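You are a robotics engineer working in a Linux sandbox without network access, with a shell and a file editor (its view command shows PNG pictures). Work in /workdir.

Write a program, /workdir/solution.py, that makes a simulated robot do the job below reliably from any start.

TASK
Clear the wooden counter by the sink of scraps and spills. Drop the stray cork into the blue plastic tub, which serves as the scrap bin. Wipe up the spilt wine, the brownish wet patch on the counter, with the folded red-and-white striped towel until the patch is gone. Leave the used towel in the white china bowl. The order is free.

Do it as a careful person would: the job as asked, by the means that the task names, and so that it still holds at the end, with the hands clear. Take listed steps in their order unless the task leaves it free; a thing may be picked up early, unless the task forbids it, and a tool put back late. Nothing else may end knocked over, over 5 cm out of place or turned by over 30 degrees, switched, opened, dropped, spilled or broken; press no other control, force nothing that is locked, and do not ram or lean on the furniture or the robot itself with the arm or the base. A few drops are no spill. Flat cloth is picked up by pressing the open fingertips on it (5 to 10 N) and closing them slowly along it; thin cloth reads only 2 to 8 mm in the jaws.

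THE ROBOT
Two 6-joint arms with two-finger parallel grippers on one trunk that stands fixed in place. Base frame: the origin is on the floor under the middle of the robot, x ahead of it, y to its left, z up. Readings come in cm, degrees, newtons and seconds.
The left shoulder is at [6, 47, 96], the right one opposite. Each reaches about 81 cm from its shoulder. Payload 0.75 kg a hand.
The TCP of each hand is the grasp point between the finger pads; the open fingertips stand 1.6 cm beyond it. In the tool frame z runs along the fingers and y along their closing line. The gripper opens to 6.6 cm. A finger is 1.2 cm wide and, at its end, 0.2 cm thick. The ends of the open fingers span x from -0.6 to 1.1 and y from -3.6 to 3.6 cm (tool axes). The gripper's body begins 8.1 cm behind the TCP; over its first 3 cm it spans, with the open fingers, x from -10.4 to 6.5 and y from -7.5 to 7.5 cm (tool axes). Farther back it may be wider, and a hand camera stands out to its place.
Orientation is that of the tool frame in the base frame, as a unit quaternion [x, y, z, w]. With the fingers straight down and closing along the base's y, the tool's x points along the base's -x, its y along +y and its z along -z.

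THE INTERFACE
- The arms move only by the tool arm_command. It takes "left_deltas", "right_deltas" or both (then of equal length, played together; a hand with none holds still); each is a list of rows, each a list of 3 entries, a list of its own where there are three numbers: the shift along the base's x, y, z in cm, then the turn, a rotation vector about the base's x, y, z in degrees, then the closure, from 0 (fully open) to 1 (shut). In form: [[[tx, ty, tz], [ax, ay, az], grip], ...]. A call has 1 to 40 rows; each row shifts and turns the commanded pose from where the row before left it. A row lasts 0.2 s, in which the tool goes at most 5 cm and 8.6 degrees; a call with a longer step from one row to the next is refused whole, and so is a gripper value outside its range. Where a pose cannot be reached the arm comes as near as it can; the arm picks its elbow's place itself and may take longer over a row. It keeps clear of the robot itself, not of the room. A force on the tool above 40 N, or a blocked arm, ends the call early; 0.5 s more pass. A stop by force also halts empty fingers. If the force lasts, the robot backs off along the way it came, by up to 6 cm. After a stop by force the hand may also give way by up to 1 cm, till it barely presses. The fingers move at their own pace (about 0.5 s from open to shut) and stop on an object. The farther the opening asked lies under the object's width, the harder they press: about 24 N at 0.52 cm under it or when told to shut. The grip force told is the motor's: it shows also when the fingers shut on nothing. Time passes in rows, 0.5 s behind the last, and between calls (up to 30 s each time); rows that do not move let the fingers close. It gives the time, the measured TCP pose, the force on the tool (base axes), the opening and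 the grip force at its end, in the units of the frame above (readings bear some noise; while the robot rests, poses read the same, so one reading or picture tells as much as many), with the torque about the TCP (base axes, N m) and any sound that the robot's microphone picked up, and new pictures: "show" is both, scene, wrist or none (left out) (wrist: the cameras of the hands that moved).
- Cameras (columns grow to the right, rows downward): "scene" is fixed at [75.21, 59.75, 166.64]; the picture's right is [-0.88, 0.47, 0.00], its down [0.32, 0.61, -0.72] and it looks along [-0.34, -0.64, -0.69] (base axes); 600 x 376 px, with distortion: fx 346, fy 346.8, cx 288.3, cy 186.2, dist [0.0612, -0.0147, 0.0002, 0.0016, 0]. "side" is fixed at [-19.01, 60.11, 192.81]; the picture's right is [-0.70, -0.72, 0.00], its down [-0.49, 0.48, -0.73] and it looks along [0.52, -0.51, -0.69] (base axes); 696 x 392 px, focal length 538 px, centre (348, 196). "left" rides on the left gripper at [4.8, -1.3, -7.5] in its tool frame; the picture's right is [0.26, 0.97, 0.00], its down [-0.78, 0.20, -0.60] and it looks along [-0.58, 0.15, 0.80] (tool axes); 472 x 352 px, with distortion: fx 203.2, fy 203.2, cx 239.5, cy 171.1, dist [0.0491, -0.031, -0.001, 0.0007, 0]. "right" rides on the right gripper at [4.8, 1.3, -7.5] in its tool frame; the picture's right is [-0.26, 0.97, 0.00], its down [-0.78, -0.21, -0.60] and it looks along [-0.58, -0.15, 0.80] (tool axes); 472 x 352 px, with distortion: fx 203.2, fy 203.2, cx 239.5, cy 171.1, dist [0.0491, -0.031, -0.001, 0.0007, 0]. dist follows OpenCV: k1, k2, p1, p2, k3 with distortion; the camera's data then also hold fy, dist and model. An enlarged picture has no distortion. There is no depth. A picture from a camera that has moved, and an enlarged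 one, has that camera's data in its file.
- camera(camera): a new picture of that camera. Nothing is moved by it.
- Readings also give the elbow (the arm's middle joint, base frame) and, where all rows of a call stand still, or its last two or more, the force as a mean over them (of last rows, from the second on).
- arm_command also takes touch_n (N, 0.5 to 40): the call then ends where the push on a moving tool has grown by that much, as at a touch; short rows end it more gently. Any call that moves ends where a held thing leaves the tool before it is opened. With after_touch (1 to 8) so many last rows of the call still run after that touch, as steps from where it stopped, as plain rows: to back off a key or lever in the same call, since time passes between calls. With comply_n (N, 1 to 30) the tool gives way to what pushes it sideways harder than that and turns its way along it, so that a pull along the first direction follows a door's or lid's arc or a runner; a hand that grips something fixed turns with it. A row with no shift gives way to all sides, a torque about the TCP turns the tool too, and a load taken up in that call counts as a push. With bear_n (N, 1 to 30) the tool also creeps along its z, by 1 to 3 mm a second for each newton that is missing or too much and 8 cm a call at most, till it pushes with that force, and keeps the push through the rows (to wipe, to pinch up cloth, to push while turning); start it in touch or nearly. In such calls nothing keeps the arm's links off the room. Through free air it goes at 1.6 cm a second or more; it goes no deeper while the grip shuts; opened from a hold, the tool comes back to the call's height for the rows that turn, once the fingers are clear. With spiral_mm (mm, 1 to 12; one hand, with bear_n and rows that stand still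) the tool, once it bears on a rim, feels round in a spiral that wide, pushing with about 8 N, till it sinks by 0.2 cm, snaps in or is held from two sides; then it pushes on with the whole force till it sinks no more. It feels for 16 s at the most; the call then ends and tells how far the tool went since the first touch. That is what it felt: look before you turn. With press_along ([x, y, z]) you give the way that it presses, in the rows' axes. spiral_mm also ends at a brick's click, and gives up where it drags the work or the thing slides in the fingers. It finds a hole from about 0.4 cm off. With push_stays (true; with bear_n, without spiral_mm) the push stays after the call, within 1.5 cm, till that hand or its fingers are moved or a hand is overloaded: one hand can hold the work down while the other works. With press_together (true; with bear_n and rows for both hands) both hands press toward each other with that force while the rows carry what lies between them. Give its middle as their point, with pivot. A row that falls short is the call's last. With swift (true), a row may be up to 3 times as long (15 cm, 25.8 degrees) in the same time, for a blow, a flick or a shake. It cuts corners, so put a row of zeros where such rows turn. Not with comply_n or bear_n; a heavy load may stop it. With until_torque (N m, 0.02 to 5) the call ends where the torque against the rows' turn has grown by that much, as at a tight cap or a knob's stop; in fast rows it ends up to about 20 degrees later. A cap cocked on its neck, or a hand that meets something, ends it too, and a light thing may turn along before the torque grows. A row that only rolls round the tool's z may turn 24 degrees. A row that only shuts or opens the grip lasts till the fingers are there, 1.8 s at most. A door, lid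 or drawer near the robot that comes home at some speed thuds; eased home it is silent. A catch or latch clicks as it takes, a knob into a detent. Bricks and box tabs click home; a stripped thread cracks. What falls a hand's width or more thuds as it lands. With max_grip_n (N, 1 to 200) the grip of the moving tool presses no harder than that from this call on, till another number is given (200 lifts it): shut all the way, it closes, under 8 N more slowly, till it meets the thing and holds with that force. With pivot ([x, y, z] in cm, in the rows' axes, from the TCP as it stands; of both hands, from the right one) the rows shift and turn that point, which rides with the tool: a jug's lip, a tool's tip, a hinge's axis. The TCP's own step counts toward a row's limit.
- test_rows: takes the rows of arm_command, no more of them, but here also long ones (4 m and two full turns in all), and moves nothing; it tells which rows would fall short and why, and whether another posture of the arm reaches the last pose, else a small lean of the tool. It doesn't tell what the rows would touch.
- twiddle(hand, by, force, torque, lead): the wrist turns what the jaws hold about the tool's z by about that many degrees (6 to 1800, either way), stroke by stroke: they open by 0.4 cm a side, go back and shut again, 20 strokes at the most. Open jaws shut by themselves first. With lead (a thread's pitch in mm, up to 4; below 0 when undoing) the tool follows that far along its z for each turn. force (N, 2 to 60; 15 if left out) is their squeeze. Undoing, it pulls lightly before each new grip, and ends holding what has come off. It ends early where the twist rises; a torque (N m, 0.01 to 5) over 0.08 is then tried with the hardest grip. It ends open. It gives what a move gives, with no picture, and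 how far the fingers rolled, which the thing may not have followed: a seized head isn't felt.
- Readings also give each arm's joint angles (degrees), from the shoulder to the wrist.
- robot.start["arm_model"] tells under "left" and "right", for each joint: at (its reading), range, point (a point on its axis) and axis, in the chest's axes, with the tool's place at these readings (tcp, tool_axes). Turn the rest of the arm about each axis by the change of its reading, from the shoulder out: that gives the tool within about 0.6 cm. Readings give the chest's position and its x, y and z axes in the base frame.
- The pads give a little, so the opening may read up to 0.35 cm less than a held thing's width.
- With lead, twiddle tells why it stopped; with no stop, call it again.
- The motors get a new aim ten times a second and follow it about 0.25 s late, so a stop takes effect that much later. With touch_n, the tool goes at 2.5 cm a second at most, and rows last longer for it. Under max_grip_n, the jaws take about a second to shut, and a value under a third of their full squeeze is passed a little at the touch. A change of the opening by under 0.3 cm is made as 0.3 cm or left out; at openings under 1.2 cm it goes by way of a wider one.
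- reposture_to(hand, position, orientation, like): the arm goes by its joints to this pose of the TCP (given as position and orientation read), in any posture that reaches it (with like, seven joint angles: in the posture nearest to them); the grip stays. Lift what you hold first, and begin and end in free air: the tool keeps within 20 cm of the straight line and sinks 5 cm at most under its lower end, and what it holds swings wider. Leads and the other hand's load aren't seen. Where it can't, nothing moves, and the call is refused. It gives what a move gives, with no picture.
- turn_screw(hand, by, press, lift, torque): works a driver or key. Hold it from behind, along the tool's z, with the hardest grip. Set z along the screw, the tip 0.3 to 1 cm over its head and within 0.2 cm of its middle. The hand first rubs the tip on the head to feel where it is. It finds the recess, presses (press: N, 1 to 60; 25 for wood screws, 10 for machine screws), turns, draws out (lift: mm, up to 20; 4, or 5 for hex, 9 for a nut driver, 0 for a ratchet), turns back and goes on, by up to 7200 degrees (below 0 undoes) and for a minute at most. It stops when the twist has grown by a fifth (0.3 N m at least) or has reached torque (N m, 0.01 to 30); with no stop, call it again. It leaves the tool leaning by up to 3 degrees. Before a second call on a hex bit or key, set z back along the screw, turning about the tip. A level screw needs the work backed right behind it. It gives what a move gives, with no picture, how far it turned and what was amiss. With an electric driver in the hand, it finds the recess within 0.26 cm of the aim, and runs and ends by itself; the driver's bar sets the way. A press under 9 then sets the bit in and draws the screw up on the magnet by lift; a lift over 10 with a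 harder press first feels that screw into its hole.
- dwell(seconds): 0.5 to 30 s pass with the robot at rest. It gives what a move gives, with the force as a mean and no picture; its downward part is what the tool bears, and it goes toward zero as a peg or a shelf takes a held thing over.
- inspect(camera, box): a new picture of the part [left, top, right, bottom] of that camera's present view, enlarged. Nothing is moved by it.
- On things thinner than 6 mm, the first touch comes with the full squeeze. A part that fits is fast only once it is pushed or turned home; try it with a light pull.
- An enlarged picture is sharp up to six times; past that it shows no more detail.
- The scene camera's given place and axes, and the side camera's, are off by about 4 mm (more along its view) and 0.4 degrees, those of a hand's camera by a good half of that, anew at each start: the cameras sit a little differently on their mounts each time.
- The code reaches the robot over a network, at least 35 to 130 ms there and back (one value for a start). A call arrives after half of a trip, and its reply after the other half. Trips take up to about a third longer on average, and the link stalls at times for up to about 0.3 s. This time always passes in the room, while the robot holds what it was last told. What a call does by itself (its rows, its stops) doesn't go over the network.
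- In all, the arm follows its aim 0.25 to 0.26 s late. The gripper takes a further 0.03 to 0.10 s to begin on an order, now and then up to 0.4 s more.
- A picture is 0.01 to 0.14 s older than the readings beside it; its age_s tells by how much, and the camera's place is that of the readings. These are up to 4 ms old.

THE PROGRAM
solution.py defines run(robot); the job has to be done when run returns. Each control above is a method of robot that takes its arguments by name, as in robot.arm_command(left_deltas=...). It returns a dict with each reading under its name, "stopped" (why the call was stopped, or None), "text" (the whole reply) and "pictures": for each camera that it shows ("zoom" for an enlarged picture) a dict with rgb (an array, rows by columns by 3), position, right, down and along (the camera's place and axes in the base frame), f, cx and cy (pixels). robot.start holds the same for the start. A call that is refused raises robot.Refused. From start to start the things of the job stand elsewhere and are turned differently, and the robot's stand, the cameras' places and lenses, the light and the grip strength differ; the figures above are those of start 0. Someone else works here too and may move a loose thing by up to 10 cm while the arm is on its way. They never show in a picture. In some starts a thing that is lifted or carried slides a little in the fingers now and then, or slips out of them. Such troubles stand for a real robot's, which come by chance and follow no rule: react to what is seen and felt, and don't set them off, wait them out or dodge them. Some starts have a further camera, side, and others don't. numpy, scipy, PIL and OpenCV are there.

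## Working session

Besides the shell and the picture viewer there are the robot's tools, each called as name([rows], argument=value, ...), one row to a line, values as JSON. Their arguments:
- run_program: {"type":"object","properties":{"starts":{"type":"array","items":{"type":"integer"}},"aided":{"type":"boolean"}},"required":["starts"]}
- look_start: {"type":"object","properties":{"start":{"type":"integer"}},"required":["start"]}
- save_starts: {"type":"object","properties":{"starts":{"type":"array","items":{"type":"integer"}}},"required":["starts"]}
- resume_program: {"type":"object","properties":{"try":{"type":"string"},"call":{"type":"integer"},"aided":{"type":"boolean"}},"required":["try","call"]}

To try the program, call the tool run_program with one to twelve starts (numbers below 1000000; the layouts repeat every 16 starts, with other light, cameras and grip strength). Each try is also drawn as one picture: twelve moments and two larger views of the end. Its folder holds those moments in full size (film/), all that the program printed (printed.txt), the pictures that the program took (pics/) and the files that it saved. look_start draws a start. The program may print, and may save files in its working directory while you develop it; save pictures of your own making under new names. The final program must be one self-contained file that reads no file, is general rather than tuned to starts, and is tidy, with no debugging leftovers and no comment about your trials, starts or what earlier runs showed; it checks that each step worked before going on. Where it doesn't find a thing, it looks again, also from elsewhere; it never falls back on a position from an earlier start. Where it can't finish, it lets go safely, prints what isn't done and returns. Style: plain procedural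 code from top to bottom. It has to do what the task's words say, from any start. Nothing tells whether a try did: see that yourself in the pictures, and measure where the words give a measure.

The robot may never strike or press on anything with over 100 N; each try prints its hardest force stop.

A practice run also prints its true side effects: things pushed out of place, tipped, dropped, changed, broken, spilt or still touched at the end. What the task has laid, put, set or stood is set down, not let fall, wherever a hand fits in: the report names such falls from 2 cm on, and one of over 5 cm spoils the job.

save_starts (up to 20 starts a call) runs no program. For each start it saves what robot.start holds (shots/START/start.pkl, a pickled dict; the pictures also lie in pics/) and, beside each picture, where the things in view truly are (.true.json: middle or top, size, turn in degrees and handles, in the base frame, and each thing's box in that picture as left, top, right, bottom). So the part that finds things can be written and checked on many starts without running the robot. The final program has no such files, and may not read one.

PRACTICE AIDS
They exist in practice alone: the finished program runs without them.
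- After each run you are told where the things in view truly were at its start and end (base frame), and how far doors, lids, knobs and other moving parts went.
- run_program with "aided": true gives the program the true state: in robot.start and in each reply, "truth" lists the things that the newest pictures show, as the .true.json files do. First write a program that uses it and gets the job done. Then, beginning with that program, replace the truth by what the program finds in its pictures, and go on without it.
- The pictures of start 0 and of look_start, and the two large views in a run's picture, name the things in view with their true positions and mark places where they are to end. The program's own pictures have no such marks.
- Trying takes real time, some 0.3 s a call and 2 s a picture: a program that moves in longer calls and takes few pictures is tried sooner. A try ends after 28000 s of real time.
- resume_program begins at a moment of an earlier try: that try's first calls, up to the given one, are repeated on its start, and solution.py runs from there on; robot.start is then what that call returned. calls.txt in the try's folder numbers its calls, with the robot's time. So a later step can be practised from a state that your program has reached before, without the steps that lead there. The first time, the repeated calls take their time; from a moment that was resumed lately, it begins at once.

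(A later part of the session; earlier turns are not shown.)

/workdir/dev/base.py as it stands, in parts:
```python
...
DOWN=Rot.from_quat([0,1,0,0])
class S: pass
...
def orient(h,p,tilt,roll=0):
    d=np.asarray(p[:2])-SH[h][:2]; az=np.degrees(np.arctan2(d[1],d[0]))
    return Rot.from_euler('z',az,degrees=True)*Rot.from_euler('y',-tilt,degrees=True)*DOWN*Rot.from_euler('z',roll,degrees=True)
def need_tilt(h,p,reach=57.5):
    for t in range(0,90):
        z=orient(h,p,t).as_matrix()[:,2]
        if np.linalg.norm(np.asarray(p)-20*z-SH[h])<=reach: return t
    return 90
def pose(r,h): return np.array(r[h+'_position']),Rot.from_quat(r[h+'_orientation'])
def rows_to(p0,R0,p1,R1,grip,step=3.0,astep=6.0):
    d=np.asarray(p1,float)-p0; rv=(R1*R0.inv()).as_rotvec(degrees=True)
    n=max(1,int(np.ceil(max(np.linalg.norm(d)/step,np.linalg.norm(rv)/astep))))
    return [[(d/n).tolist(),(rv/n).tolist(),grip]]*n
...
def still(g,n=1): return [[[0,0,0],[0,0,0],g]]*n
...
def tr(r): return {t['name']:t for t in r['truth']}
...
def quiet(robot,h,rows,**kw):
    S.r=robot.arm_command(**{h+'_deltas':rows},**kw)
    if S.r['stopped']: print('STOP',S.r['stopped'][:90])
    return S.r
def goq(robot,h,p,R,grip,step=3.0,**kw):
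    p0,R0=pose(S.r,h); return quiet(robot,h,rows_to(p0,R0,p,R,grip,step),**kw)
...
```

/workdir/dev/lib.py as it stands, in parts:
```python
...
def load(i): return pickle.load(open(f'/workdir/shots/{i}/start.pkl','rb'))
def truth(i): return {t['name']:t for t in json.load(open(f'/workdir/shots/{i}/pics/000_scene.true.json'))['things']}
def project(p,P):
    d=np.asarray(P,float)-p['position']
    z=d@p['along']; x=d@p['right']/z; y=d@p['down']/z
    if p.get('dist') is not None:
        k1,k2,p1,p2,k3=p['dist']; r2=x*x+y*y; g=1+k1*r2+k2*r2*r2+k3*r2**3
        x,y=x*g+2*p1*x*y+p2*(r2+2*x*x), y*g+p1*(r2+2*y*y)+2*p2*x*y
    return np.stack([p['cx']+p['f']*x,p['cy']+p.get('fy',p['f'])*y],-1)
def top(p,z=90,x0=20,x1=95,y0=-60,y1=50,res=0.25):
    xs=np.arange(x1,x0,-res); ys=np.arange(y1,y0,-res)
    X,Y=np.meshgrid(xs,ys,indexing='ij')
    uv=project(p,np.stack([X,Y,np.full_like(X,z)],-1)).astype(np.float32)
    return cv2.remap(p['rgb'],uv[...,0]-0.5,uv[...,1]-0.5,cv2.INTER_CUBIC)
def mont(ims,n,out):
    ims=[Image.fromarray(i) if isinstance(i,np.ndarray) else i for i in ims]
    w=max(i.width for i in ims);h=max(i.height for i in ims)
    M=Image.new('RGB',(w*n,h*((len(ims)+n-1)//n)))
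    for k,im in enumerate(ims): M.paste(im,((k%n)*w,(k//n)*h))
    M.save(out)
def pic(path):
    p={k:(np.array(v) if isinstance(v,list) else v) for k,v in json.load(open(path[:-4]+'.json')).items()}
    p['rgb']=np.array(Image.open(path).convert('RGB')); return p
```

View /workdir/dev/m1.png

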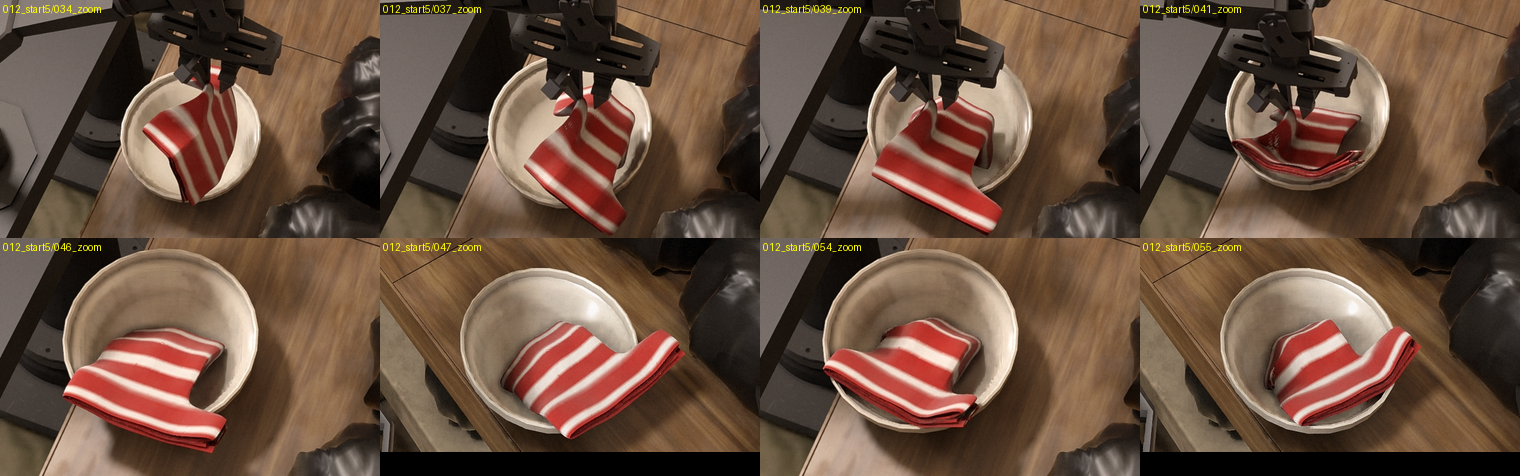

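```bash
cd /workdir/dev; python3 -c "
from lib import *
p=pic('../runs/011_start5/pics/025_zoom.png')
im=Image.fromarray(p['rgb']); d=ImageDraw.Draw(im)
for P in ([28.53,-13.91,91.6],[28.53+1.31+.6,-13.91,91.6-.91+.87],[34.7,-13.8,91.7]):
    u,v=project(p,P); d.ellipse([u-3,v-3,u+3,v+3],outline=(0,255,0))
p=pic('../runs/011_start5/pics/029_zoom.png')
im2=Image.fromarray(p['rgb']); d=ImageDraw.Draw(im2)
for P in ([36.09,-13.36,113.12],[36.09,-13.36,111.5],[34.5,-15.9,104.8],[36.09,-13.36,97]):
    u,v=project(p,P); d.ellipse([u-3,v-3,u+3,v+3],outline=(0,255,0))
mont([im,im2],2,'m1.png')
"
```

```text
(no output)
```

View /workdir/dev/m1.png

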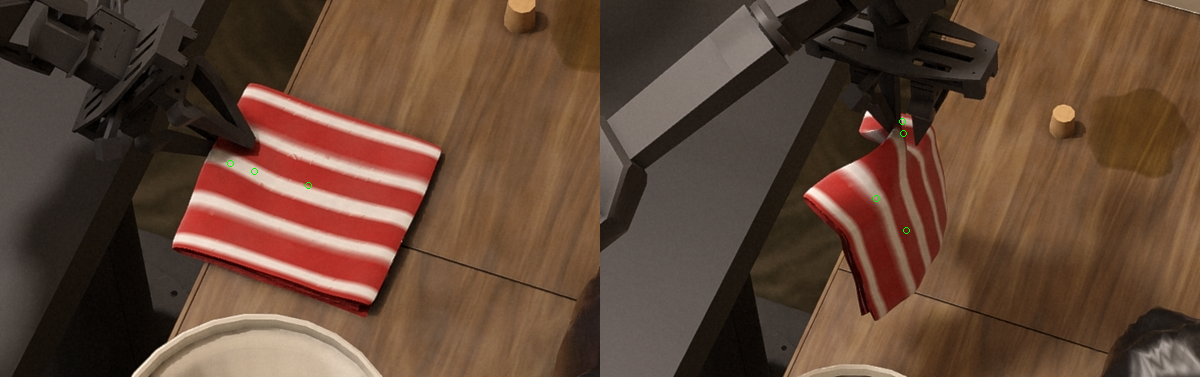

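save_starts(starts=[16,17,18,19,20,21,22,23,24,25,26,27,28,29,30,31,1000,1001,1002,1003])

```text
shots/16: start.pkl, pics/000_scene.true.json, pics/000_right.true.json, pics/000_left.true.json, pics/000_side.true.json
shots/17: start.pkl, pics/000_scene.true.json, pics/000_right.true.json, pics/000_left.true.json, pics/000_side.true.json
shots/18: start.pkl, pics/000_scene.true.json, pics/000_right.true.json, pics/000_left.true.json, pics/000_side.true.json
shots/19: start.pkl, pics/000_scene.true.json, pics/000_right.true.json, pics/000_left.true.json, pics/000_side.true.json
shots/20: start.pkl, pics/000_scene.true.json, pics/000_right.true.json, pics/000_left.true.json, pics/000_side.true.json
shots/21: start.pkl, pics/000_scene.true.json, pics/000_right.true.json, pics/000_left.true.json, pics/000_side.true.json
shots/22: start.pkl, pics/000_scene.true.json, pics/000_right.true.json, pics/000_left.true.json, pics/000_side.true.json
shots/23: start.pkl, pics/000_scene.true.json, pics/000_right.true.json, pics/000_left.true.json, pics/000_side.true.json
shots/24: start.pkl, pics/000_scene.true.json, pics/000_right.true.json, pics/000_left.true.json, pics/000_side.true.json
shots/25: start.pkl, pics/000_scene.true.json, pics/000_right.true.json, pics/000_left.true.json, pics/000_side.true.json
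shots/26: start.pkl, pics/000_scene.true.json, pics/000_right.true.json, pics/000_left.true.json, pics/000_side.true.json
shots/27: start.pkl, pics/000_scene.true.json, pics/000_right.true.json, pics/000_left.true.json, pics/000_side.true.json
shots/28: start.pkl, pics/000_scene.true.json, pics/000_right.true.json, pics/000_left.true.json, pics/000_side.true.json
shots/29: start.pkl, pics/000_scene.true.json, pics/000_right.true.json, pics/000_left.true.json, pics/000_side.true.json
shots/30: start.pkl, pics/000_scene.true.json, pics/000_right.true.json, pics/000_left.true.json, pics/000_side.true.json
shots/31: start.pkl, pics/000_scene.true.json, pics/000_right.true.json, pics/000_left.true.json, pics/000_side.true.json
shots/1000: start.pkl, pics/000_scene.true.json, pics/000_right.true.json, pics/000_left.true.json, pics/000_side.true.json
shots/1001: start.pkl, pics/000_scene.true.json, pics/000_right.true.json, pics/000_left.true.json, pics/000_side.true.json
shots/1002: start.pkl, pics/000_scene.true.json, pics/000_right.true.json, pics/000_left.true.json, pics/000_side.true.json
shots/1003: start.pkl, pics/000_scene.true.json, pics/000_right.true.json, pics/000_left.true.json, pics/000_side.true.json
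```

```bash
cd /workdir/dev; cat > t2.py <<'E'
from lib import *
import os
ids=sorted(int(d) for d in os.listdir('../shots'))
ims=[]
for i in ids:
    s=load(i); T=truth(i)
    if i>=16: print(i,[ (c,np.round(p['position']).astype(int).tolist(),int(p['f'])) for c,p in s['pictures'].items() if c in('scene','side')],T['cork']['centre'][:2],T['folded tea towel']['centre'][:2], int(s['pictures']['scene']['rgb'].mean()))
    t=top(s['pictures']['scene'],90,26,64,-2,40,0.25).astype(float)
    t=np.clip(t*110/np.median(t[...,0]),0,255).astype(np.uint8)
    im=Image.fromarray(t); ImageDraw.Draw(im).text((2,2),str(i),fill=(0,255,255)); ims.append(im)
mont(ims,9,'m1.png')
E
python3 t2.py
```

```text
16 [('scene', [23, -53, 184], 385), ('side', [56, 58, 174], 359)] [55.1, 32.9] [40.7, 1.2] 75
17 [('scene', [67, 67, 163], 350), ('side', [27, -73, 163], 405)] [43.0, 13.6] [38.6, -4.9] 69
18 [('scene', [74, -65, 175], 467), ('side', [66, 52, 175], 367)] [48.6, 29.1] [37.1, 0.9] 59
19 [('scene', [78, 56, 154], 357), ('side', [14, -80, 154], 430)] [41.6, 13.6] [43.1, -8.5] 67
20 [('scene', [62, 47, 176], 360), ('side', [73, -59, 183], 430)] [40.5, 18.3] [39.3, -7.7] 68
21 [('scene', [34, -78, 163], 349), ('side', [58, 106, 184], 538)] [44.7, 7.8] [42.3, -14.1] 65
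22 [('scene', [25, 47, 178], 373), ('side', [11, -88, 204], 538)] [41.0, 24.3] [44.5, -7.2] 53
23 [('scene', [45, -54, 187], 304), ('side', [64, 53, 186], 408)] [36.1, 20.1] [38.5, -13.1] 76
24 [('scene', [59, 63, 168], 356), ('side', [69, 133, 197], 538)] [38.3, 23.4] [41.0, -12.2] 60
25 [('scene', [78, 57, 156], 348), ('side', [-12, -124, 212], 538)] [51.3, 18.2] [40.2, -14.4] 68
26 [('scene', [75, 34, 180], 373), ('side', [73, -53, 180], 474)] [55.9, 23.9] [39.7, -6.3] 77
27 [('scene', [56, 50, 175], 332), ('side', [14, -112, 178], 538)] [33.7, 8.9] [39.5, -10.6] 70
28 [('scene', [59, 51, 181], 328), ('side', [18, -54, 181], 391)] [51.5, 33.9] [43.4, 2.2] 78
29 [('scene', [30, 85, 189], 508), ('side', [9, -68, 167], 392)] [41.2, 20.6] [43.1, 0.7] 47
30 [('scene', [52, 60, 158], 362), ('side', [60, -60, 181], 398)] [44.7, 14.8] [39.4, -14.9] 65
31 [('scene', [78, 48, 176], 329), ('side', [68, -97, 200], 538)] [36.5, 26.7] [38.2, -2.5] 78
1000 [('scene', [77, 67, 156], 377), ('side', [-25, -88, 184], 538)] [38.3, 23.4] [41.0, -12.2] 64
1001 [('scene', [55, 58, 165], 331), ('side', [8, -70, 165], 388)] [51.3, 18.2] [40.2, -14.4] 70
1002 [('scene', [75, 45, 171], 343), ('side', [59, 106, 224], 538)] [55.9, 23.9] [39.7, -6.3] 72
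1003 [('scene', [22, -74, 172], 353), ('side', [33, 55, 172], 407)] [33.7, 8.9] [39.5, -10.6] 63
```

View /workdir/dev/m1.png

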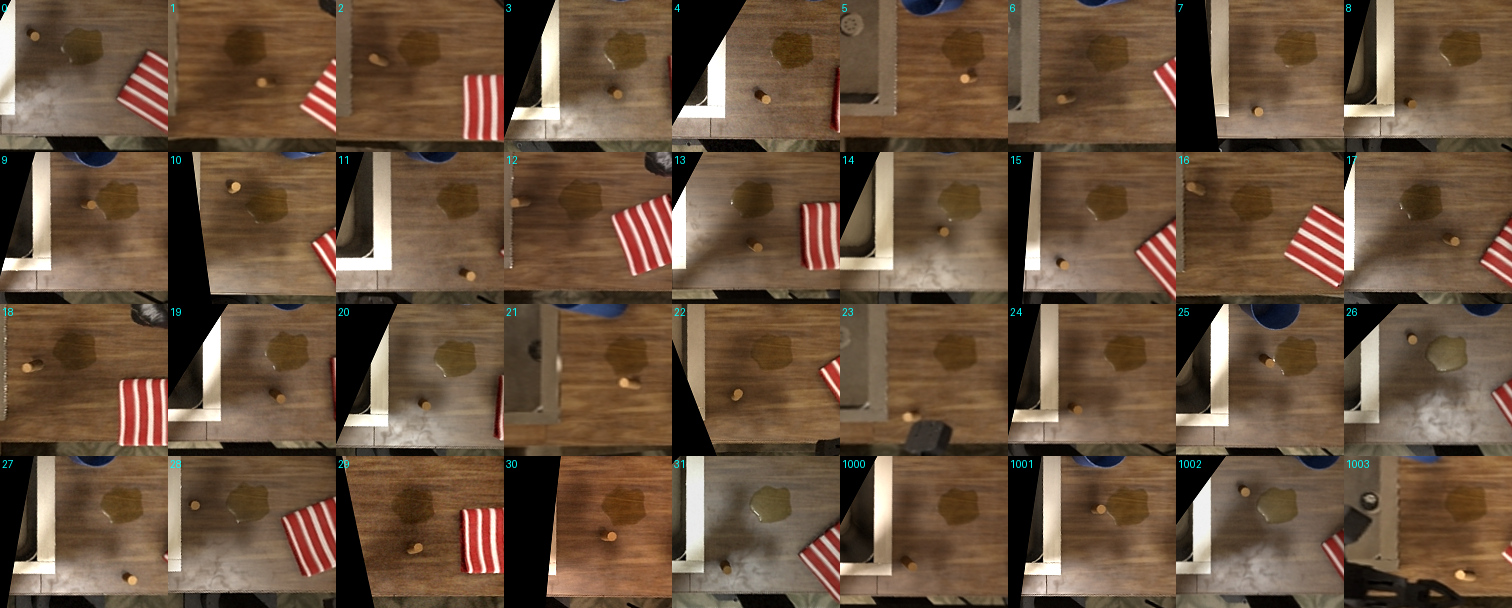

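```bash
cd /workdir; cat > dev/e12.py <<'E'
def go2(robot,h,p,R,grip,step=3.5,**kw):
    p0,R0=pose(S.r,h); rows=rows_to(p0,R0,p,R,grip,step,7.5)
    if len(rows)>3: quiet(robot,h,rows[:len(rows)*2//3])
    return goq(robot,h,p,R,grip,step,**kw)
def save(name,r,cam):
    S.data[name]=dict(r['pictures'][cam])
def region(robot,cam,x0,x1,y0,y1):
    p=robot.start['pictures'][cam]
    uv=project(p,np.array([[x,y,z] for x in (x0,x1) for y in (y0,y1) for z in (90,93)])); H,W=p['rgb'].shape[:2]
    lo=np.clip(uv.min(0),0,[W,H]); hi=np.clip(uv.max(0),0,[W,H])
    return robot.inspect(camera=cam,box=[int(lo[0]),int(lo[1]),int(hi[0]),int(hi[1])])
def run(robot):
    S.r=robot.start; S.data={}; T=tr(S.r); S.data['truth']=T
    rows={}
    for h,s in (('left',1),('right',-1)):
        p=np.array([18.6,29*s,113]); p0,R0=pose(S.r,h); R=orient(h,p,0); d=p-p0; rv=(R*R0.inv()).as_rotvec(degrees=True)
        rows[h+'_deltas']=[[(d/9).tolist(),(rv/9).tolist(),0]]*9
    S.r=robot.arm_command(**rows,show='scene'); save('scene',S.r,'scene')
    c=np.array(T['cork']['centre'])
    for cam in ('scene','side'):
        if cam in robot.start['pictures']:
            save(cam+'_zone',region(robot,cam,30,62,0,38),'zoom')
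    h='left'
    p=np.array([40,18,118]); go2(robot,h,p,orient(h,p,-10),0,show='wrist'); save('survey',S.r,h)
    p=c+[0,0,8]; R=orient(h,p,max(5,need_tilt(h,p,53))); go2(robot,h,p,R,0,show='wrist'); save('hover',S.r,h); S.data['hover_r']=pose(S.r,h)[0]
    h='right'; a=np.radians(60)
    z=np.array([np.sin(a),0,-np.cos(a)]); y=-np.array([np.cos(a),0,np.sin(a)]); x=np.cross(y,z); R=Rot.from_matrix(np.c_[x,y,z])
    t=np.array(T['folded tea towel']['centre'])
    go2(robot,'left',[25,40,113],DOWN,0)
    yy=5.0 if t[1]<-6 else t[1]-13
    go2(robot,h,[28,yy,102],R,1); go2(robot,h,np.array([32.5,yy,92.5])-1.6*z,R,1)
    quiet(robot,h,still(1,10),bear_n=4,press_along=[0,0,-1]); p,Rm=pose(S.r,h); print('top tip',np.round(p+1.6*Rm.as_matrix()[:,2],2),S.r[h+'_ft_force'])
    go2(robot,h,np.array([27,yy,94])-1.6*z,R,1)
    for zz in (88.5,86):
        go2(robot,h,np.array([27,yy,zz])-1.6*z,R,1)
        quiet(robot,h,still(1,14),bear_n=4,press_along=[1,0,0]); p,Rm=pose(S.r,h); print('face tip',np.round(p+1.6*Rm.as_matrix()[:,2],2),S.r[h+'_ft_force'])
    go2(robot,h,np.array([26,yy,88])-1.6*z,R,1)
    pickle.dump(S.data,open('data.pkl','wb'))
E
cat dev/base.py dev/e12.py > solution.py
```

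```text
(no output)
```

run_program(starts=[4,12,23,26,29,31,1000,1003], aided=true)

```text
start 4: the program ran to its end; ended at 29 s after 19 calls; force stops 0; side effects: clean towel was laid on the spill, not wiped over it; picture: runs/014_start4/film.png
truly, at the start (base frame, cm): cork middle [40.5, 18.3, 91.3], turned 179.0 degrees; food tub middle [70.6, 11.2, 94.0], turned 149.0 degrees; folded tea towel middle [39.3, -7.7, 90.8], turned -95.0 degrees; china bowl middle [41.2, -35.0, 94.3], turned -90.0 degrees
truly, at the end (base frame, cm): cork middle [40.5, 18.3, 91.3], turned 179.0 degrees; food tub middle [70.6, 11.2, 94.0], turned 149.0 degrees; folded tea towel middle [39.3, -7.7, 90.8], turned -95.0 degrees; china bowl middle [41.2, -35.0, 94.3], turned -90.0 degrees; bagged parcel middle [48.9, -18.8, 63.3], turned -90.0 degrees; plastic tub middle [57.0, 1.0, 61.0], turned -90.0 degrees
top tip [32.35  5.52 90.78] [-3.4, 3.1, 10.1]
face tip [28.94  4.92 89.96] [-5.6, -13.0, 1.2]
face tip [28.87  5.01 86.41] [-6.2, -21.5, 5.2]

start 12: the program ran to its end; ended at 28 s after 19 calls; force stops 0; side effects: clean towel was laid on the spill, not wiped over it; picture: runs/014_start12/film.png
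truly, at the start (base frame, cm): cork middle [51.5, 33.9, 91.3], turned -67.0 degrees; food tub middle [73.7, 26.1, 94.0], turned -166.0 degrees; folded tea towel middle [43.4, 2.2, 90.8], turned -69.0 degrees; china bowl middle [41.6, -25.0, 94.3], turned -90.0 degrees; bagged parcel middle [63.0, -38.3, 98.0], turned -90.0 degrees
truly, at the end (base frame, cm): cork middle [51.5, 33.9, 91.3], turned -67.0 degrees; food tub middle [73.7, 26.1, 94.0], turned -166.0 degrees; folded tea towel middle [43.4, 2.2, 90.8], turned -69.0 degrees; china bowl middle [41.6, -25.0, 94.3], turned -90.0 degrees; bagged parcel middle [48.9, -8.8, 63.3], turned -90.0 degrees; bagged parcel middle [52.9, -29.1, 63.8], turned -90.0 degrees
truly, parts that move: cold tap turns from 0 (shut) to 90 (open) degrees: 0 at the start, 0 to 0 on the way, 0 at the end
top tip [ 32.47 -10.75  89.92] [-0.6, 2.4, 6.8]
face tip [ 29.63 -10.86  89.66] [-2.8, -7.0, 4.9]
face tip [ 29.81 -10.84  85.82] [-3.4, -9.2, 4.8]

start 23: the program ran to its end; ended at 28 s after 19 calls; force stops 0; side effects: clean towel was laid on the spill, not wiped over it; picture: runs/014_start23/film.png
truly, at the start (base frame, cm): cork middle [36.1, 20.1, 91.3], turned -48.0 degrees; food tub middle [69.8, 15.5, 94.0], turned 75.0 degrees; folded tea towel middle [38.5, -13.1, 90.8], turned 65.0 degrees; china bowl middle [40.0, -35.8, 94.3], turned -90.0 degrees
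truly, at the end (base frame, cm): cork middle [36.1, 20.1, 91.3], turned -48.0 degrees; food tub middle [69.8, 15.5, 94.0], turned 75.0 degrees; folded tea towel middle [38.5, -13.1, 90.8], turned 65.0 degrees; china bowl middle [40.0, -35.8, 94.3], turned -90.0 degrees; bagged parcel middle [48.9, -18.8, 63.3], turned -90.0 degrees; plastic tub middle [57.0, 1.0, 61.0], turned -90.0 degrees
top tip [32.37  5.2  91.02] [-2.8, 1.9, 9.0]
face tip [28.59  4.85 90.11] [-6.7, -14.2, 3.2]
face tip [28.55  4.93 85.78] [-5.9, -13.1, 5.7]

start 26: the program ran to its end; ended at 30 s after 19 calls; force stops 0; side effects: clean towel was laid on the spill, not wiped over it; picture: runs/014_start26/film.png
truly, at the start (base frame, cm): cork middle [55.9, 23.9, 91.3], turned -88.0 degrees; food tub middle [67.7, 8.6, 94.0], turned -154.0 degrees; folded tea towel middle [39.7, -6.3, 90.8], turned -57.0 degrees; china bowl middle [40.0, -32.9, 94.3], turned -90.0 degrees
truly, at the end (base frame, cm): cork middle [55.9, 23.9, 91.3], turned -88.0 degrees; food tub middle [67.7, 8.6, 94.0], turned -154.0 degrees; folded tea towel middle [39.7, -6.3, 90.8], turned -57.0 degrees; china bowl middle [40.0, -32.9, 94.3], turned -90.0 degrees; bagged parcel middle [48.9, -13.8, 63.3], turned -90.0 degrees; plastic tub middle [57.0, 6.0, 61.0], turned -90.0 degrees
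truly, parts that move: cold tap turns from 0 (shut) to 90 (open) degrees: 0 at the start, 0 to 0 on the way, 0 at the end
top tip [32.37  5.51 91.41] [-3.0, 3.2, 8.8]
face tip [29.08  4.82 90.16] [-5.8, -18.4, 4.0]
face tip [29.05  4.96 86.08] [-6.1, -15.2, 5.0]

start 29: the program ran to its end; ended at 28 s after 19 calls; force stops 0; side effects: clean towel was laid on the spill, not wiped over it; picture: runs/014_start29/film.png
truly, at the start (base frame, cm): cork middle [41.2, 20.6, 91.3], turned -79.0 degrees; food tub middle [73.6, 20.1, 94.0], turned 112.0 degrees; folded tea towel middle [43.1, 0.7, 90.8], turned -89.0 degrees; china bowl middle [40.0, -28.1, 94.3], turned -90.0 degrees; bagged parcel middle [61.4, -41.4, 98.0], turned -90.0 degrees
truly, at the end (base frame, cm): cork middle [41.2, 20.6, 91.3], turned -79.0 degrees; food tub middle [73.6, 20.1, 94.0], turned 112.0 degrees; folded tea towel middle [43.1, 0.7, 90.8], turned -89.0 degrees; china bowl middle [40.0, -28.1, 94.3], turned -90.0 degrees; bagged parcel middle [48.9, -8.8, 63.3], turned -90.0 degrees; bagged parcel middle [52.9, -29.1, 63.8], turned -90.0 degrees
top tip [ 32.24 -11.88  89.86] [-0.6, 1.7, 6.3]
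face tip [ 29.26 -12.46  89.72] [-3.1, -8.7, 3.8]
face tip [ 29.63 -12.53  85.96] [-3.4, -9.9, 5.8]

start 31: the program ran to its end; ended at 29 s after 19 calls; force stops 0; side effects: clean towel was laid on the spill, not wiped over it; picture: runs/014_start31/film.png
truly, at the start (base frame, cm): cork middle [36.5, 26.7, 91.3], turned 4.0 degrees; food tub middle [71.6, 21.7, 94.0], turned 95.0 degrees; folded tea towel middle [38.2, -2.5, 90.8], turned 130.0 degrees; china bowl middle [42.9, -30.0, 94.3], turned -90.0 degrees; bagged parcel middle [64.3, -43.3, 98.0], turned -90.0 degrees
truly, at the end (base frame, cm): cork middle [36.5, 26.7, 91.3], turned 4.0 degrees; food tub middle [71.6, 21.7, 94.0], turned 95.0 degrees; folded tea towel middle [38.2, -2.5, 90.8], turned 130.0 degrees; china bowl middle [42.9, -30.0, 94.3], turned -90.0 degrees; bagged parcel middle [48.9, -13.8, 63.3], turned -90.0 degrees; bagged parcel middle [52.9, -34.1, 63.8], turned -90.0 degrees
top tip [ 32.59 -15.39  90.12] [-2.3, 0.0, 6.7]
face tip [ 29.01 -15.77  89.36] [-2.9, -7.5, 4.0]
face tip [ 29.16 -15.61  86.  ] [-11.2, -10.9, 7.5]

start 1000: the program ran to its end; ended at 27 s after 19 calls; force stops 0; side effects: clean towel was laid on the spill, not wiped over it; picture: runs/014_start1000/film.png
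truly, at the start (base frame, cm): cork middle [38.3, 23.4, 91.3], turned 162.0 degrees; food tub middle [74.7, 18.6, 94.0], turned 133.0 degrees; folded tea towel middle [41.0, -12.2, 90.8], turned 79.0 degrees; china bowl middle [39.1, -35.0, 94.3], turned -90.0 degrees; bagged parcel middle [60.5, -48.3, 98.0], turned -90.0 degrees
truly, at the end (base frame, cm): cork middle [38.3, 23.4, 91.3], turned 162.0 degrees; food tub middle [74.7, 18.6, 94.0], turned 133.0 degrees; folded tea towel middle [41.0, -12.2, 90.8], turned 79.0 degrees; china bowl middle [39.1, -35.0, 94.3], turned -90.0 degrees; bagged parcel middle [48.9, -18.8, 63.3], turned -90.0 degrees; plastic tub middle [57.0, 1.0, 61.0], turned -90.0 degrees
top tip [32.58  5.3  90.49] [-2.4, 1.9, 8.8]
face tip [30.8   4.84 90.14] [-4.5, -8.2, 1.3]
face tip [30.72  5.08 86.47] [-2.8, -16.6, 3.9]

start 1003: the program ran to its end; ended at 27 s after 19 calls; force stops 1, the hardest at 40 N; side effects: clean towel was laid on the spill, not wiped over it; picture: runs/014_start1003/film.png
truly, at the start (base frame, cm): cork middle [33.7, 8.9, 91.3], turned 117.0 degrees; food tub middle [66.3, 19.9, 94.0], turned 5.0 degrees; folded tea towel middle [39.5, -10.6, 90.8], turned 139.0 degrees; china bowl middle [40.0, -36.9, 94.3], turned -90.0 degrees
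truly, at the end (base frame, cm): cork middle [39.0, 5.4, 91.3], turned 117.0 degrees; food tub middle [66.3, 19.9, 94.0], turned 5.0 degrees; folded tea towel middle [39.5, -10.6, 90.8], turned 139.0 degrees; china bowl middle [40.0, -36.9, 94.3], turned -90.0 degrees; plastic tub middle [57.0, 1.0, 61.0], turned -90.0 degrees
top tip [32.35  5.49 89.95] [0.2, 4.7, 5.4]
face tip [30.9   4.61 90.29] [-3.7, -20.7, 2.8]
STOP stopped in row 6 (right hand): the force on the tool passed its limit at 40 N (the reading
face tip [30.65  4.74 89.72] [-0.8, -7.1, 0.3]
```

```bash
cd /workdir; for d in $(ls runs | tail -8); do echo $d; cat runs/$d/printed.txt; done; ls runs/$d
```

```text
014_start1000
top tip [32.58  5.3  90.49] [-2.4, 1.9, 8.8]
face tip [30.8   4.84 90.14] [-4.5, -8.2, 1.3]
face tip [30.72  5.08 86.47] [-2.8, -16.6, 3.9]
014_start1003
top tip [32.35  5.49 89.95] [0.2, 4.7, 5.4]
face tip [30.9   4.61 90.29] [-3.7, -20.7, 2.8]
STOP stopped in row 6 (right hand): the force on the tool passed its limit at 40 N (the reading
face tip [30.65  4.74 89.72] [-0.8, -7.1, 0.3]
014_start12
top tip [ 32.47 -10.75  89.92] [-0.6, 2.4, 6.8]
face tip [ 29.63 -10.86  89.66] [-2.8, -7.0, 4.9]
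face tip [ 29.81 -10.84  85.82] [-3.4, -9.2, 4.8]
014_start23
top tip [32.37  5.2  91.02] [-2.8, 1.9, 9.0]
face tip [28.59  4.85 90.11] [-6.7, -14.2, 3.2]
face tip [28.55  4.93 85.78] [-5.9, -13.1, 5.7]
014_start26
top tip [32.37  5.51 91.41] [-3.0, 3.2, 8.8]
face tip [29.08  4.82 90.16] [-5.8, -18.4, 4.0]
face tip [29.05  4.96 86.08] [-6.1, -15.2, 5.0]
014_start29
top tip [ 32.24 -11.88  89.86] [-0.6, 1.7, 6.3]
face tip [ 29.26 -12.46  89.72] [-3.1, -8.7, 3.8]
face tip [ 29.63 -12.53  85.96] [-3.4, -9.9, 5.8]
014_start31
top tip [ 32.59 -15.39  90.12] [-2.3, 0.0, 6.7]
face tip [ 29.01 -15.77  89.36] [-2.9, -7.5, 4.0]
face tip [ 29.16 -15.61  86.  ] [-11.2, -10.9, 7.5]
014_start4
top tip [32.35  5.52 90.78] [-3.4, 3.1, 10.1]
face tip [28.94  4.92 89.96] [-5.6, -13.0, 1.2]
face tip [28.87  5.01 86.41] [-6.2, -21.5, 5.2]
calls.txt
data.pkl
film
film.png
pics
printed.txt
solution.py
```

```bash
cd /workdir; ls; ls dev; ls runs | tail -30; cat dev/lib.py; cat dev/base.py; cat dev/e12.py
```

```text
dev
pics
runs
shots
solution.py
start0
base.py
e1.py
e10.py
e11.py
e12.py
e2.py
e3.py
e4.py
e5.py
e6.py
e7.py
e8.py
e9.py
lib.py
m1.png
m2.png
mont.py
pm.py
summ.py
t1.py
t2.py
002_start0
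003_start0
004_start5
005_start5
006_start5
007_start5
008_start5
009_start0
010_start5
011_start5
012_start5
014_start1000
014_start1003
014_start12
014_start23
014_start26
014_start29
014_start31
014_start4
import pickle,json,numpy as np,cv2
from PIL import Image,ImageDraw
def load(i): return pickle.load(open(f'/workdir/shots/{i}/start.pkl','rb'))
def truth(i): return {t['name']:t for t in json.load(open(f'/workdir/shots/{i}/pics/000_scene.true.json'))['things']}
def project(p,P):
    d=np.asarray(P,float)-p['position']
    z=d@p['along']; x=d@p['right']/z; y=d@p['down']/z
    if p.get('dist') is not None:
        k1,k2,p1,p2,k3=p['dist']; r2=x*x+y*y; g=1+k1*r2+k2*r2*r2+k3*r2**3
        x,y=x*g+2*p1*x*y+p2*(r2+2*x*x), y*g+p1*(r2+2*y*y)+2*p2*x*y
    return np.stack([p['cx']+p['f']*x,p['cy']+p.get('fy',p['f'])*y],-1)
def top(p,z=90,x0=20,x1=95,y0=-60,y1=50,res=0.25):
    xs=np.arange(x1,x0,-res); ys=np.arange(y1,y0,-res)
    X,Y=np.meshgrid(xs,ys,indexing='ij')
    uv=project(p,np.stack([X,Y,np.full_like(X,z)],-1)).astype(np.float32)
    return cv2.remap(p['rgb'],uv[...,0]-0.5,uv[...,1]-0.5,cv2.INTER_CUBIC)
def mont(ims,n,out):
    ims=[Image.fromarray(i) if isinstance(i,np.ndarray) else i for i in ims]
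    w=max(i.width for i in ims);h=max(i.height for i in ims)
    M=Image.new('RGB',(w*n,h*((len(ims)+n-1)//n)))
    for k,im in enumerate(ims): M.paste(im,((k%n)*w,(k//n)*h))
    M.save(out)
def pic(path):
    p={k:(np.array(v) if isinstance(v,list) else v) for k,v in json.load(open(path[:-4]+'.json')).items()}
    p['rgb']=np.array(Image.open(path).convert('RGB')); return p
import numpy as np, cv2, pickle
from scipy.spatial.transform import Rotation as Rot
SH={'left':np.array([6,47,96.]),'right':np.array([6,-47,96.])}
DOWN=Rot.from_quat([0,1,0,0])
class S: pass
def brief(r,h,tag=''):
    R=Rot.from_quat(r[h+'_orientation']).as_matrix()
    print(f"{tag:10s} t={r['t']:.1f} p={r[h+'_position']} z={np.round(R[:,2],2)} F={r[h+'_ft_force']} w={r[h+'_width']} g={r[h+'_grip_force']} stop={r['stopped']}")
def orient(h,p,tilt,roll=0):
    d=np.asarray(p[:2])-SH[h][:2]; az=np.degrees(np.arctan2(d[1],d[0]))
    return Rot.from_euler('z',az,degrees=True)*Rot.from_euler('y',-tilt,degrees=True)*DOWN*Rot.from_euler('z',roll,degrees=True)
def need_tilt(h,p,reach=57.5):
    for t in range(0,90):
        z=orient(h,p,t).as_matrix()[:,2]
        if np.linalg.norm(np.asarray(p)-20*z-SH[h])<=reach: return t
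    return 90
def pose(r,h): return np.array(r[h+'_position']),Rot.from_quat(r[h+'_orientation'])
def rows_to(p0,R0,p1,R1,grip,step=3.0,astep=6.0):
    d=np.asarray(p1,float)-p0; rv=(R1*R0.inv()).as_rotvec(degrees=True)
    n=max(1,int(np.ceil(max(np.linalg.norm(d)/step,np.linalg.norm(rv)/astep))))
    return [[(d/n).tolist(),(rv/n).tolist(),grip]]*n
def go(robot,h,p,R,grip,step=3.0,tag='go',**kw):
    p0,R0=pose(S.r,h)
    rows=rows_to(p0,R0,p,R,grip,step)
    while rows:
        S.r=robot.arm_command(**{h+'_deltas':rows[:40]},**kw); rows=rows[40:]
        if S.r['stopped']: break
    p1,R1=pose(S.r,h)
    brief(S.r,h,tag); print('      err',np.round(p1-p,2),np.round((R1*R.inv()).as_rotvec(degrees=True),1))
    return S.r
def cmd(robot,h,rows,tag='',**kw):
    S.r=robot.arm_command(**{h+'_deltas':rows},**kw); brief(S.r,h,tag); return S.r
def still(g,n=1): return [[[0,0,0],[0,0,0],g]]*n
def project(p,P):
    d=np.asarray(P,float)-p['position']
    z=d@p['along']; x=d@p['right']/z; y=d@p['down']/z
    if p.get('dist') is not None:
        k1,k2,p1,p2,k3=p['dist']; r2=x*x+y*y; g=1+k1*r2+k2*r2*r2+k3*r2**3
        x,y=x*g+2*p1*x*y+p2*(r2+2*x*x), y*g+p1*(r2+2*y*y)+2*p2*x*y
    return np.stack([p['cx']+p['f']*x,p['cy']+p.get('fy',p['f'])*y],-1)
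def zoom(robot,cam,P,rad):
    p=robot.start['pictures'][cam]; u,v=project(p,P); k=rad*p['f']/((np.asarray(P)-p['position'])@p['along'])
    H,W=p['rgb'].shape[:2]
    box=[int(max(0,u-k*1.3)),int(max(0,v-k)),int(min(W,u+k*1.3)),int(min(H,v+k))]
    S.r=robot.inspect(camera=cam,box=box) if False else S.r
    r=robot.inspect(camera=cam,box=box)
    return r
def tr(r): return {t['name']:t for t in r['truth']}
def Z(h): return S.r[h+'_position'][2]
def quiet(robot,h,rows,**kw):
    S.r=robot.arm_command(**{h+'_deltas':rows},**kw)
    if S.r['stopped']: print('STOP',S.r['stopped'][:90])
    return S.r
def goq(robot,h,p,R,grip,step=3.0,**kw):
    p0,R0=pose(S.r,h); return quiet(robot,h,rows_to(p0,R0,p,R,grip,step),**kw)
def tw(): t=tr(S.r)['folded tea towel']; return t['centre'],t['yaw'],t['foot_top_z']
def go2(robot,h,p,R,grip,step=3.5,**kw):
    p0,R0=pose(S.r,h); rows=rows_to(p0,R0,p,R,grip,step,7.5)
    if len(rows)>3: quiet(robot,h,rows[:len(rows)*2//3])
    return goq(robot,h,p,R,grip,step,**kw)
def save(name,r,cam):
    S.data[name]=dict(r['pictures'][cam])
def region(robot,cam,x0,x1,y0,y1):
    p=robot.start['pictures'][cam]
    uv=project(p,np.array([[x,y,z] for x in (x0,x1) for y in (y0,y1) for z in (90,93)])); H,W=p['rgb'].shape[:2]
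    lo=np.clip(uv.min(0),0,[W,H]); hi=np.clip(uv.max(0),0,[W,H])
    return robot.inspect(camera=cam,box=[int(lo[0]),int(lo[1]),int(hi[0]),int(hi[1])])
def run(robot):
    S.r=robot.start; S.data={}; T=tr(S.r); S.data['truth']=T
    rows={}
    for h,s in (('left',1),('right',-1)):
        p=np.array([18.6,29*s,113]); p0,R0=pose(S.r,h); R=orient(h,p,0); d=p-p0; rv=(R*R0.inv()).as_rotvec(degrees=True)
        rows[h+'_deltas']=[[(d/9).tolist(),(rv/9).tolist(),0]]*9
    S.r=robot.arm_command(**rows,show='scene'); save('scene',S.r,'scene')
    c=np.array(T['cork']['centre'])
    for cam in ('scene','side'):
        if cam in robot.start['pictures']:
            save(cam+'_zone',region(robot,cam,30,62,0,38),'zoom')
    h='left'
    p=np.array([40,18,118]); go2(robot,h,p,orient(h,p,-10),0,show='wrist'); save('survey',S.r,h)
    p=c+[0,0,8]; R=orient(h,p,max(5,need_tilt(h,p,53))); go2(robot,h,p,R,0,show='wrist'); save('hover',S.r,h); S.data['hover_r']=pose(S.r,h)[0]
    h='right'; a=np.radians(60)
    z=np.array([np.sin(a),0,-np.cos(a)]); y=-np.array([np.cos(a),0,np.sin(a)]); x=np.cross(y,z); R=Rot.from_matrix(np.c_[x,y,z])
    t=np.array(T['folded tea towel']['centre'])
    go2(robot,'left',[25,40,113],DOWN,0)
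    yy=5.0 if t[1]<-6 else t[1]-13
    go2(robot,h,[28,yy,102],R,1); go2(robot,h,np.array([32.5,yy,92.5])-1.6*z,R,1)
    quiet(robot,h,still(1,10),bear_n=4,press_along=[0,0,-1]); p,Rm=pose(S.r,h); print('top tip',np.round(p+1.6*Rm.as_matrix()[:,2],2),S.r[h+'_ft_force'])
    go2(robot,h,np.array([27,yy,94])-1.6*z,R,1)
    for zz in (88.5,86):
        go2(robot,h,np.array([27,yy,zz])-1.6*z,R,1)
        quiet(robot,h,still(1,14),bear_n=4,press_along=[1,0,0]); p,Rm=pose(S.r,h); print('face tip',np.round(p+1.6*Rm.as_matrix()[:,2],2),S.r[h+'_ft_force'])
    go2(robot,h,np.array([26,yy,88])-1.6*z,R,1)
    pickle.dump(S.data,open('data.pkl','wb'))
```

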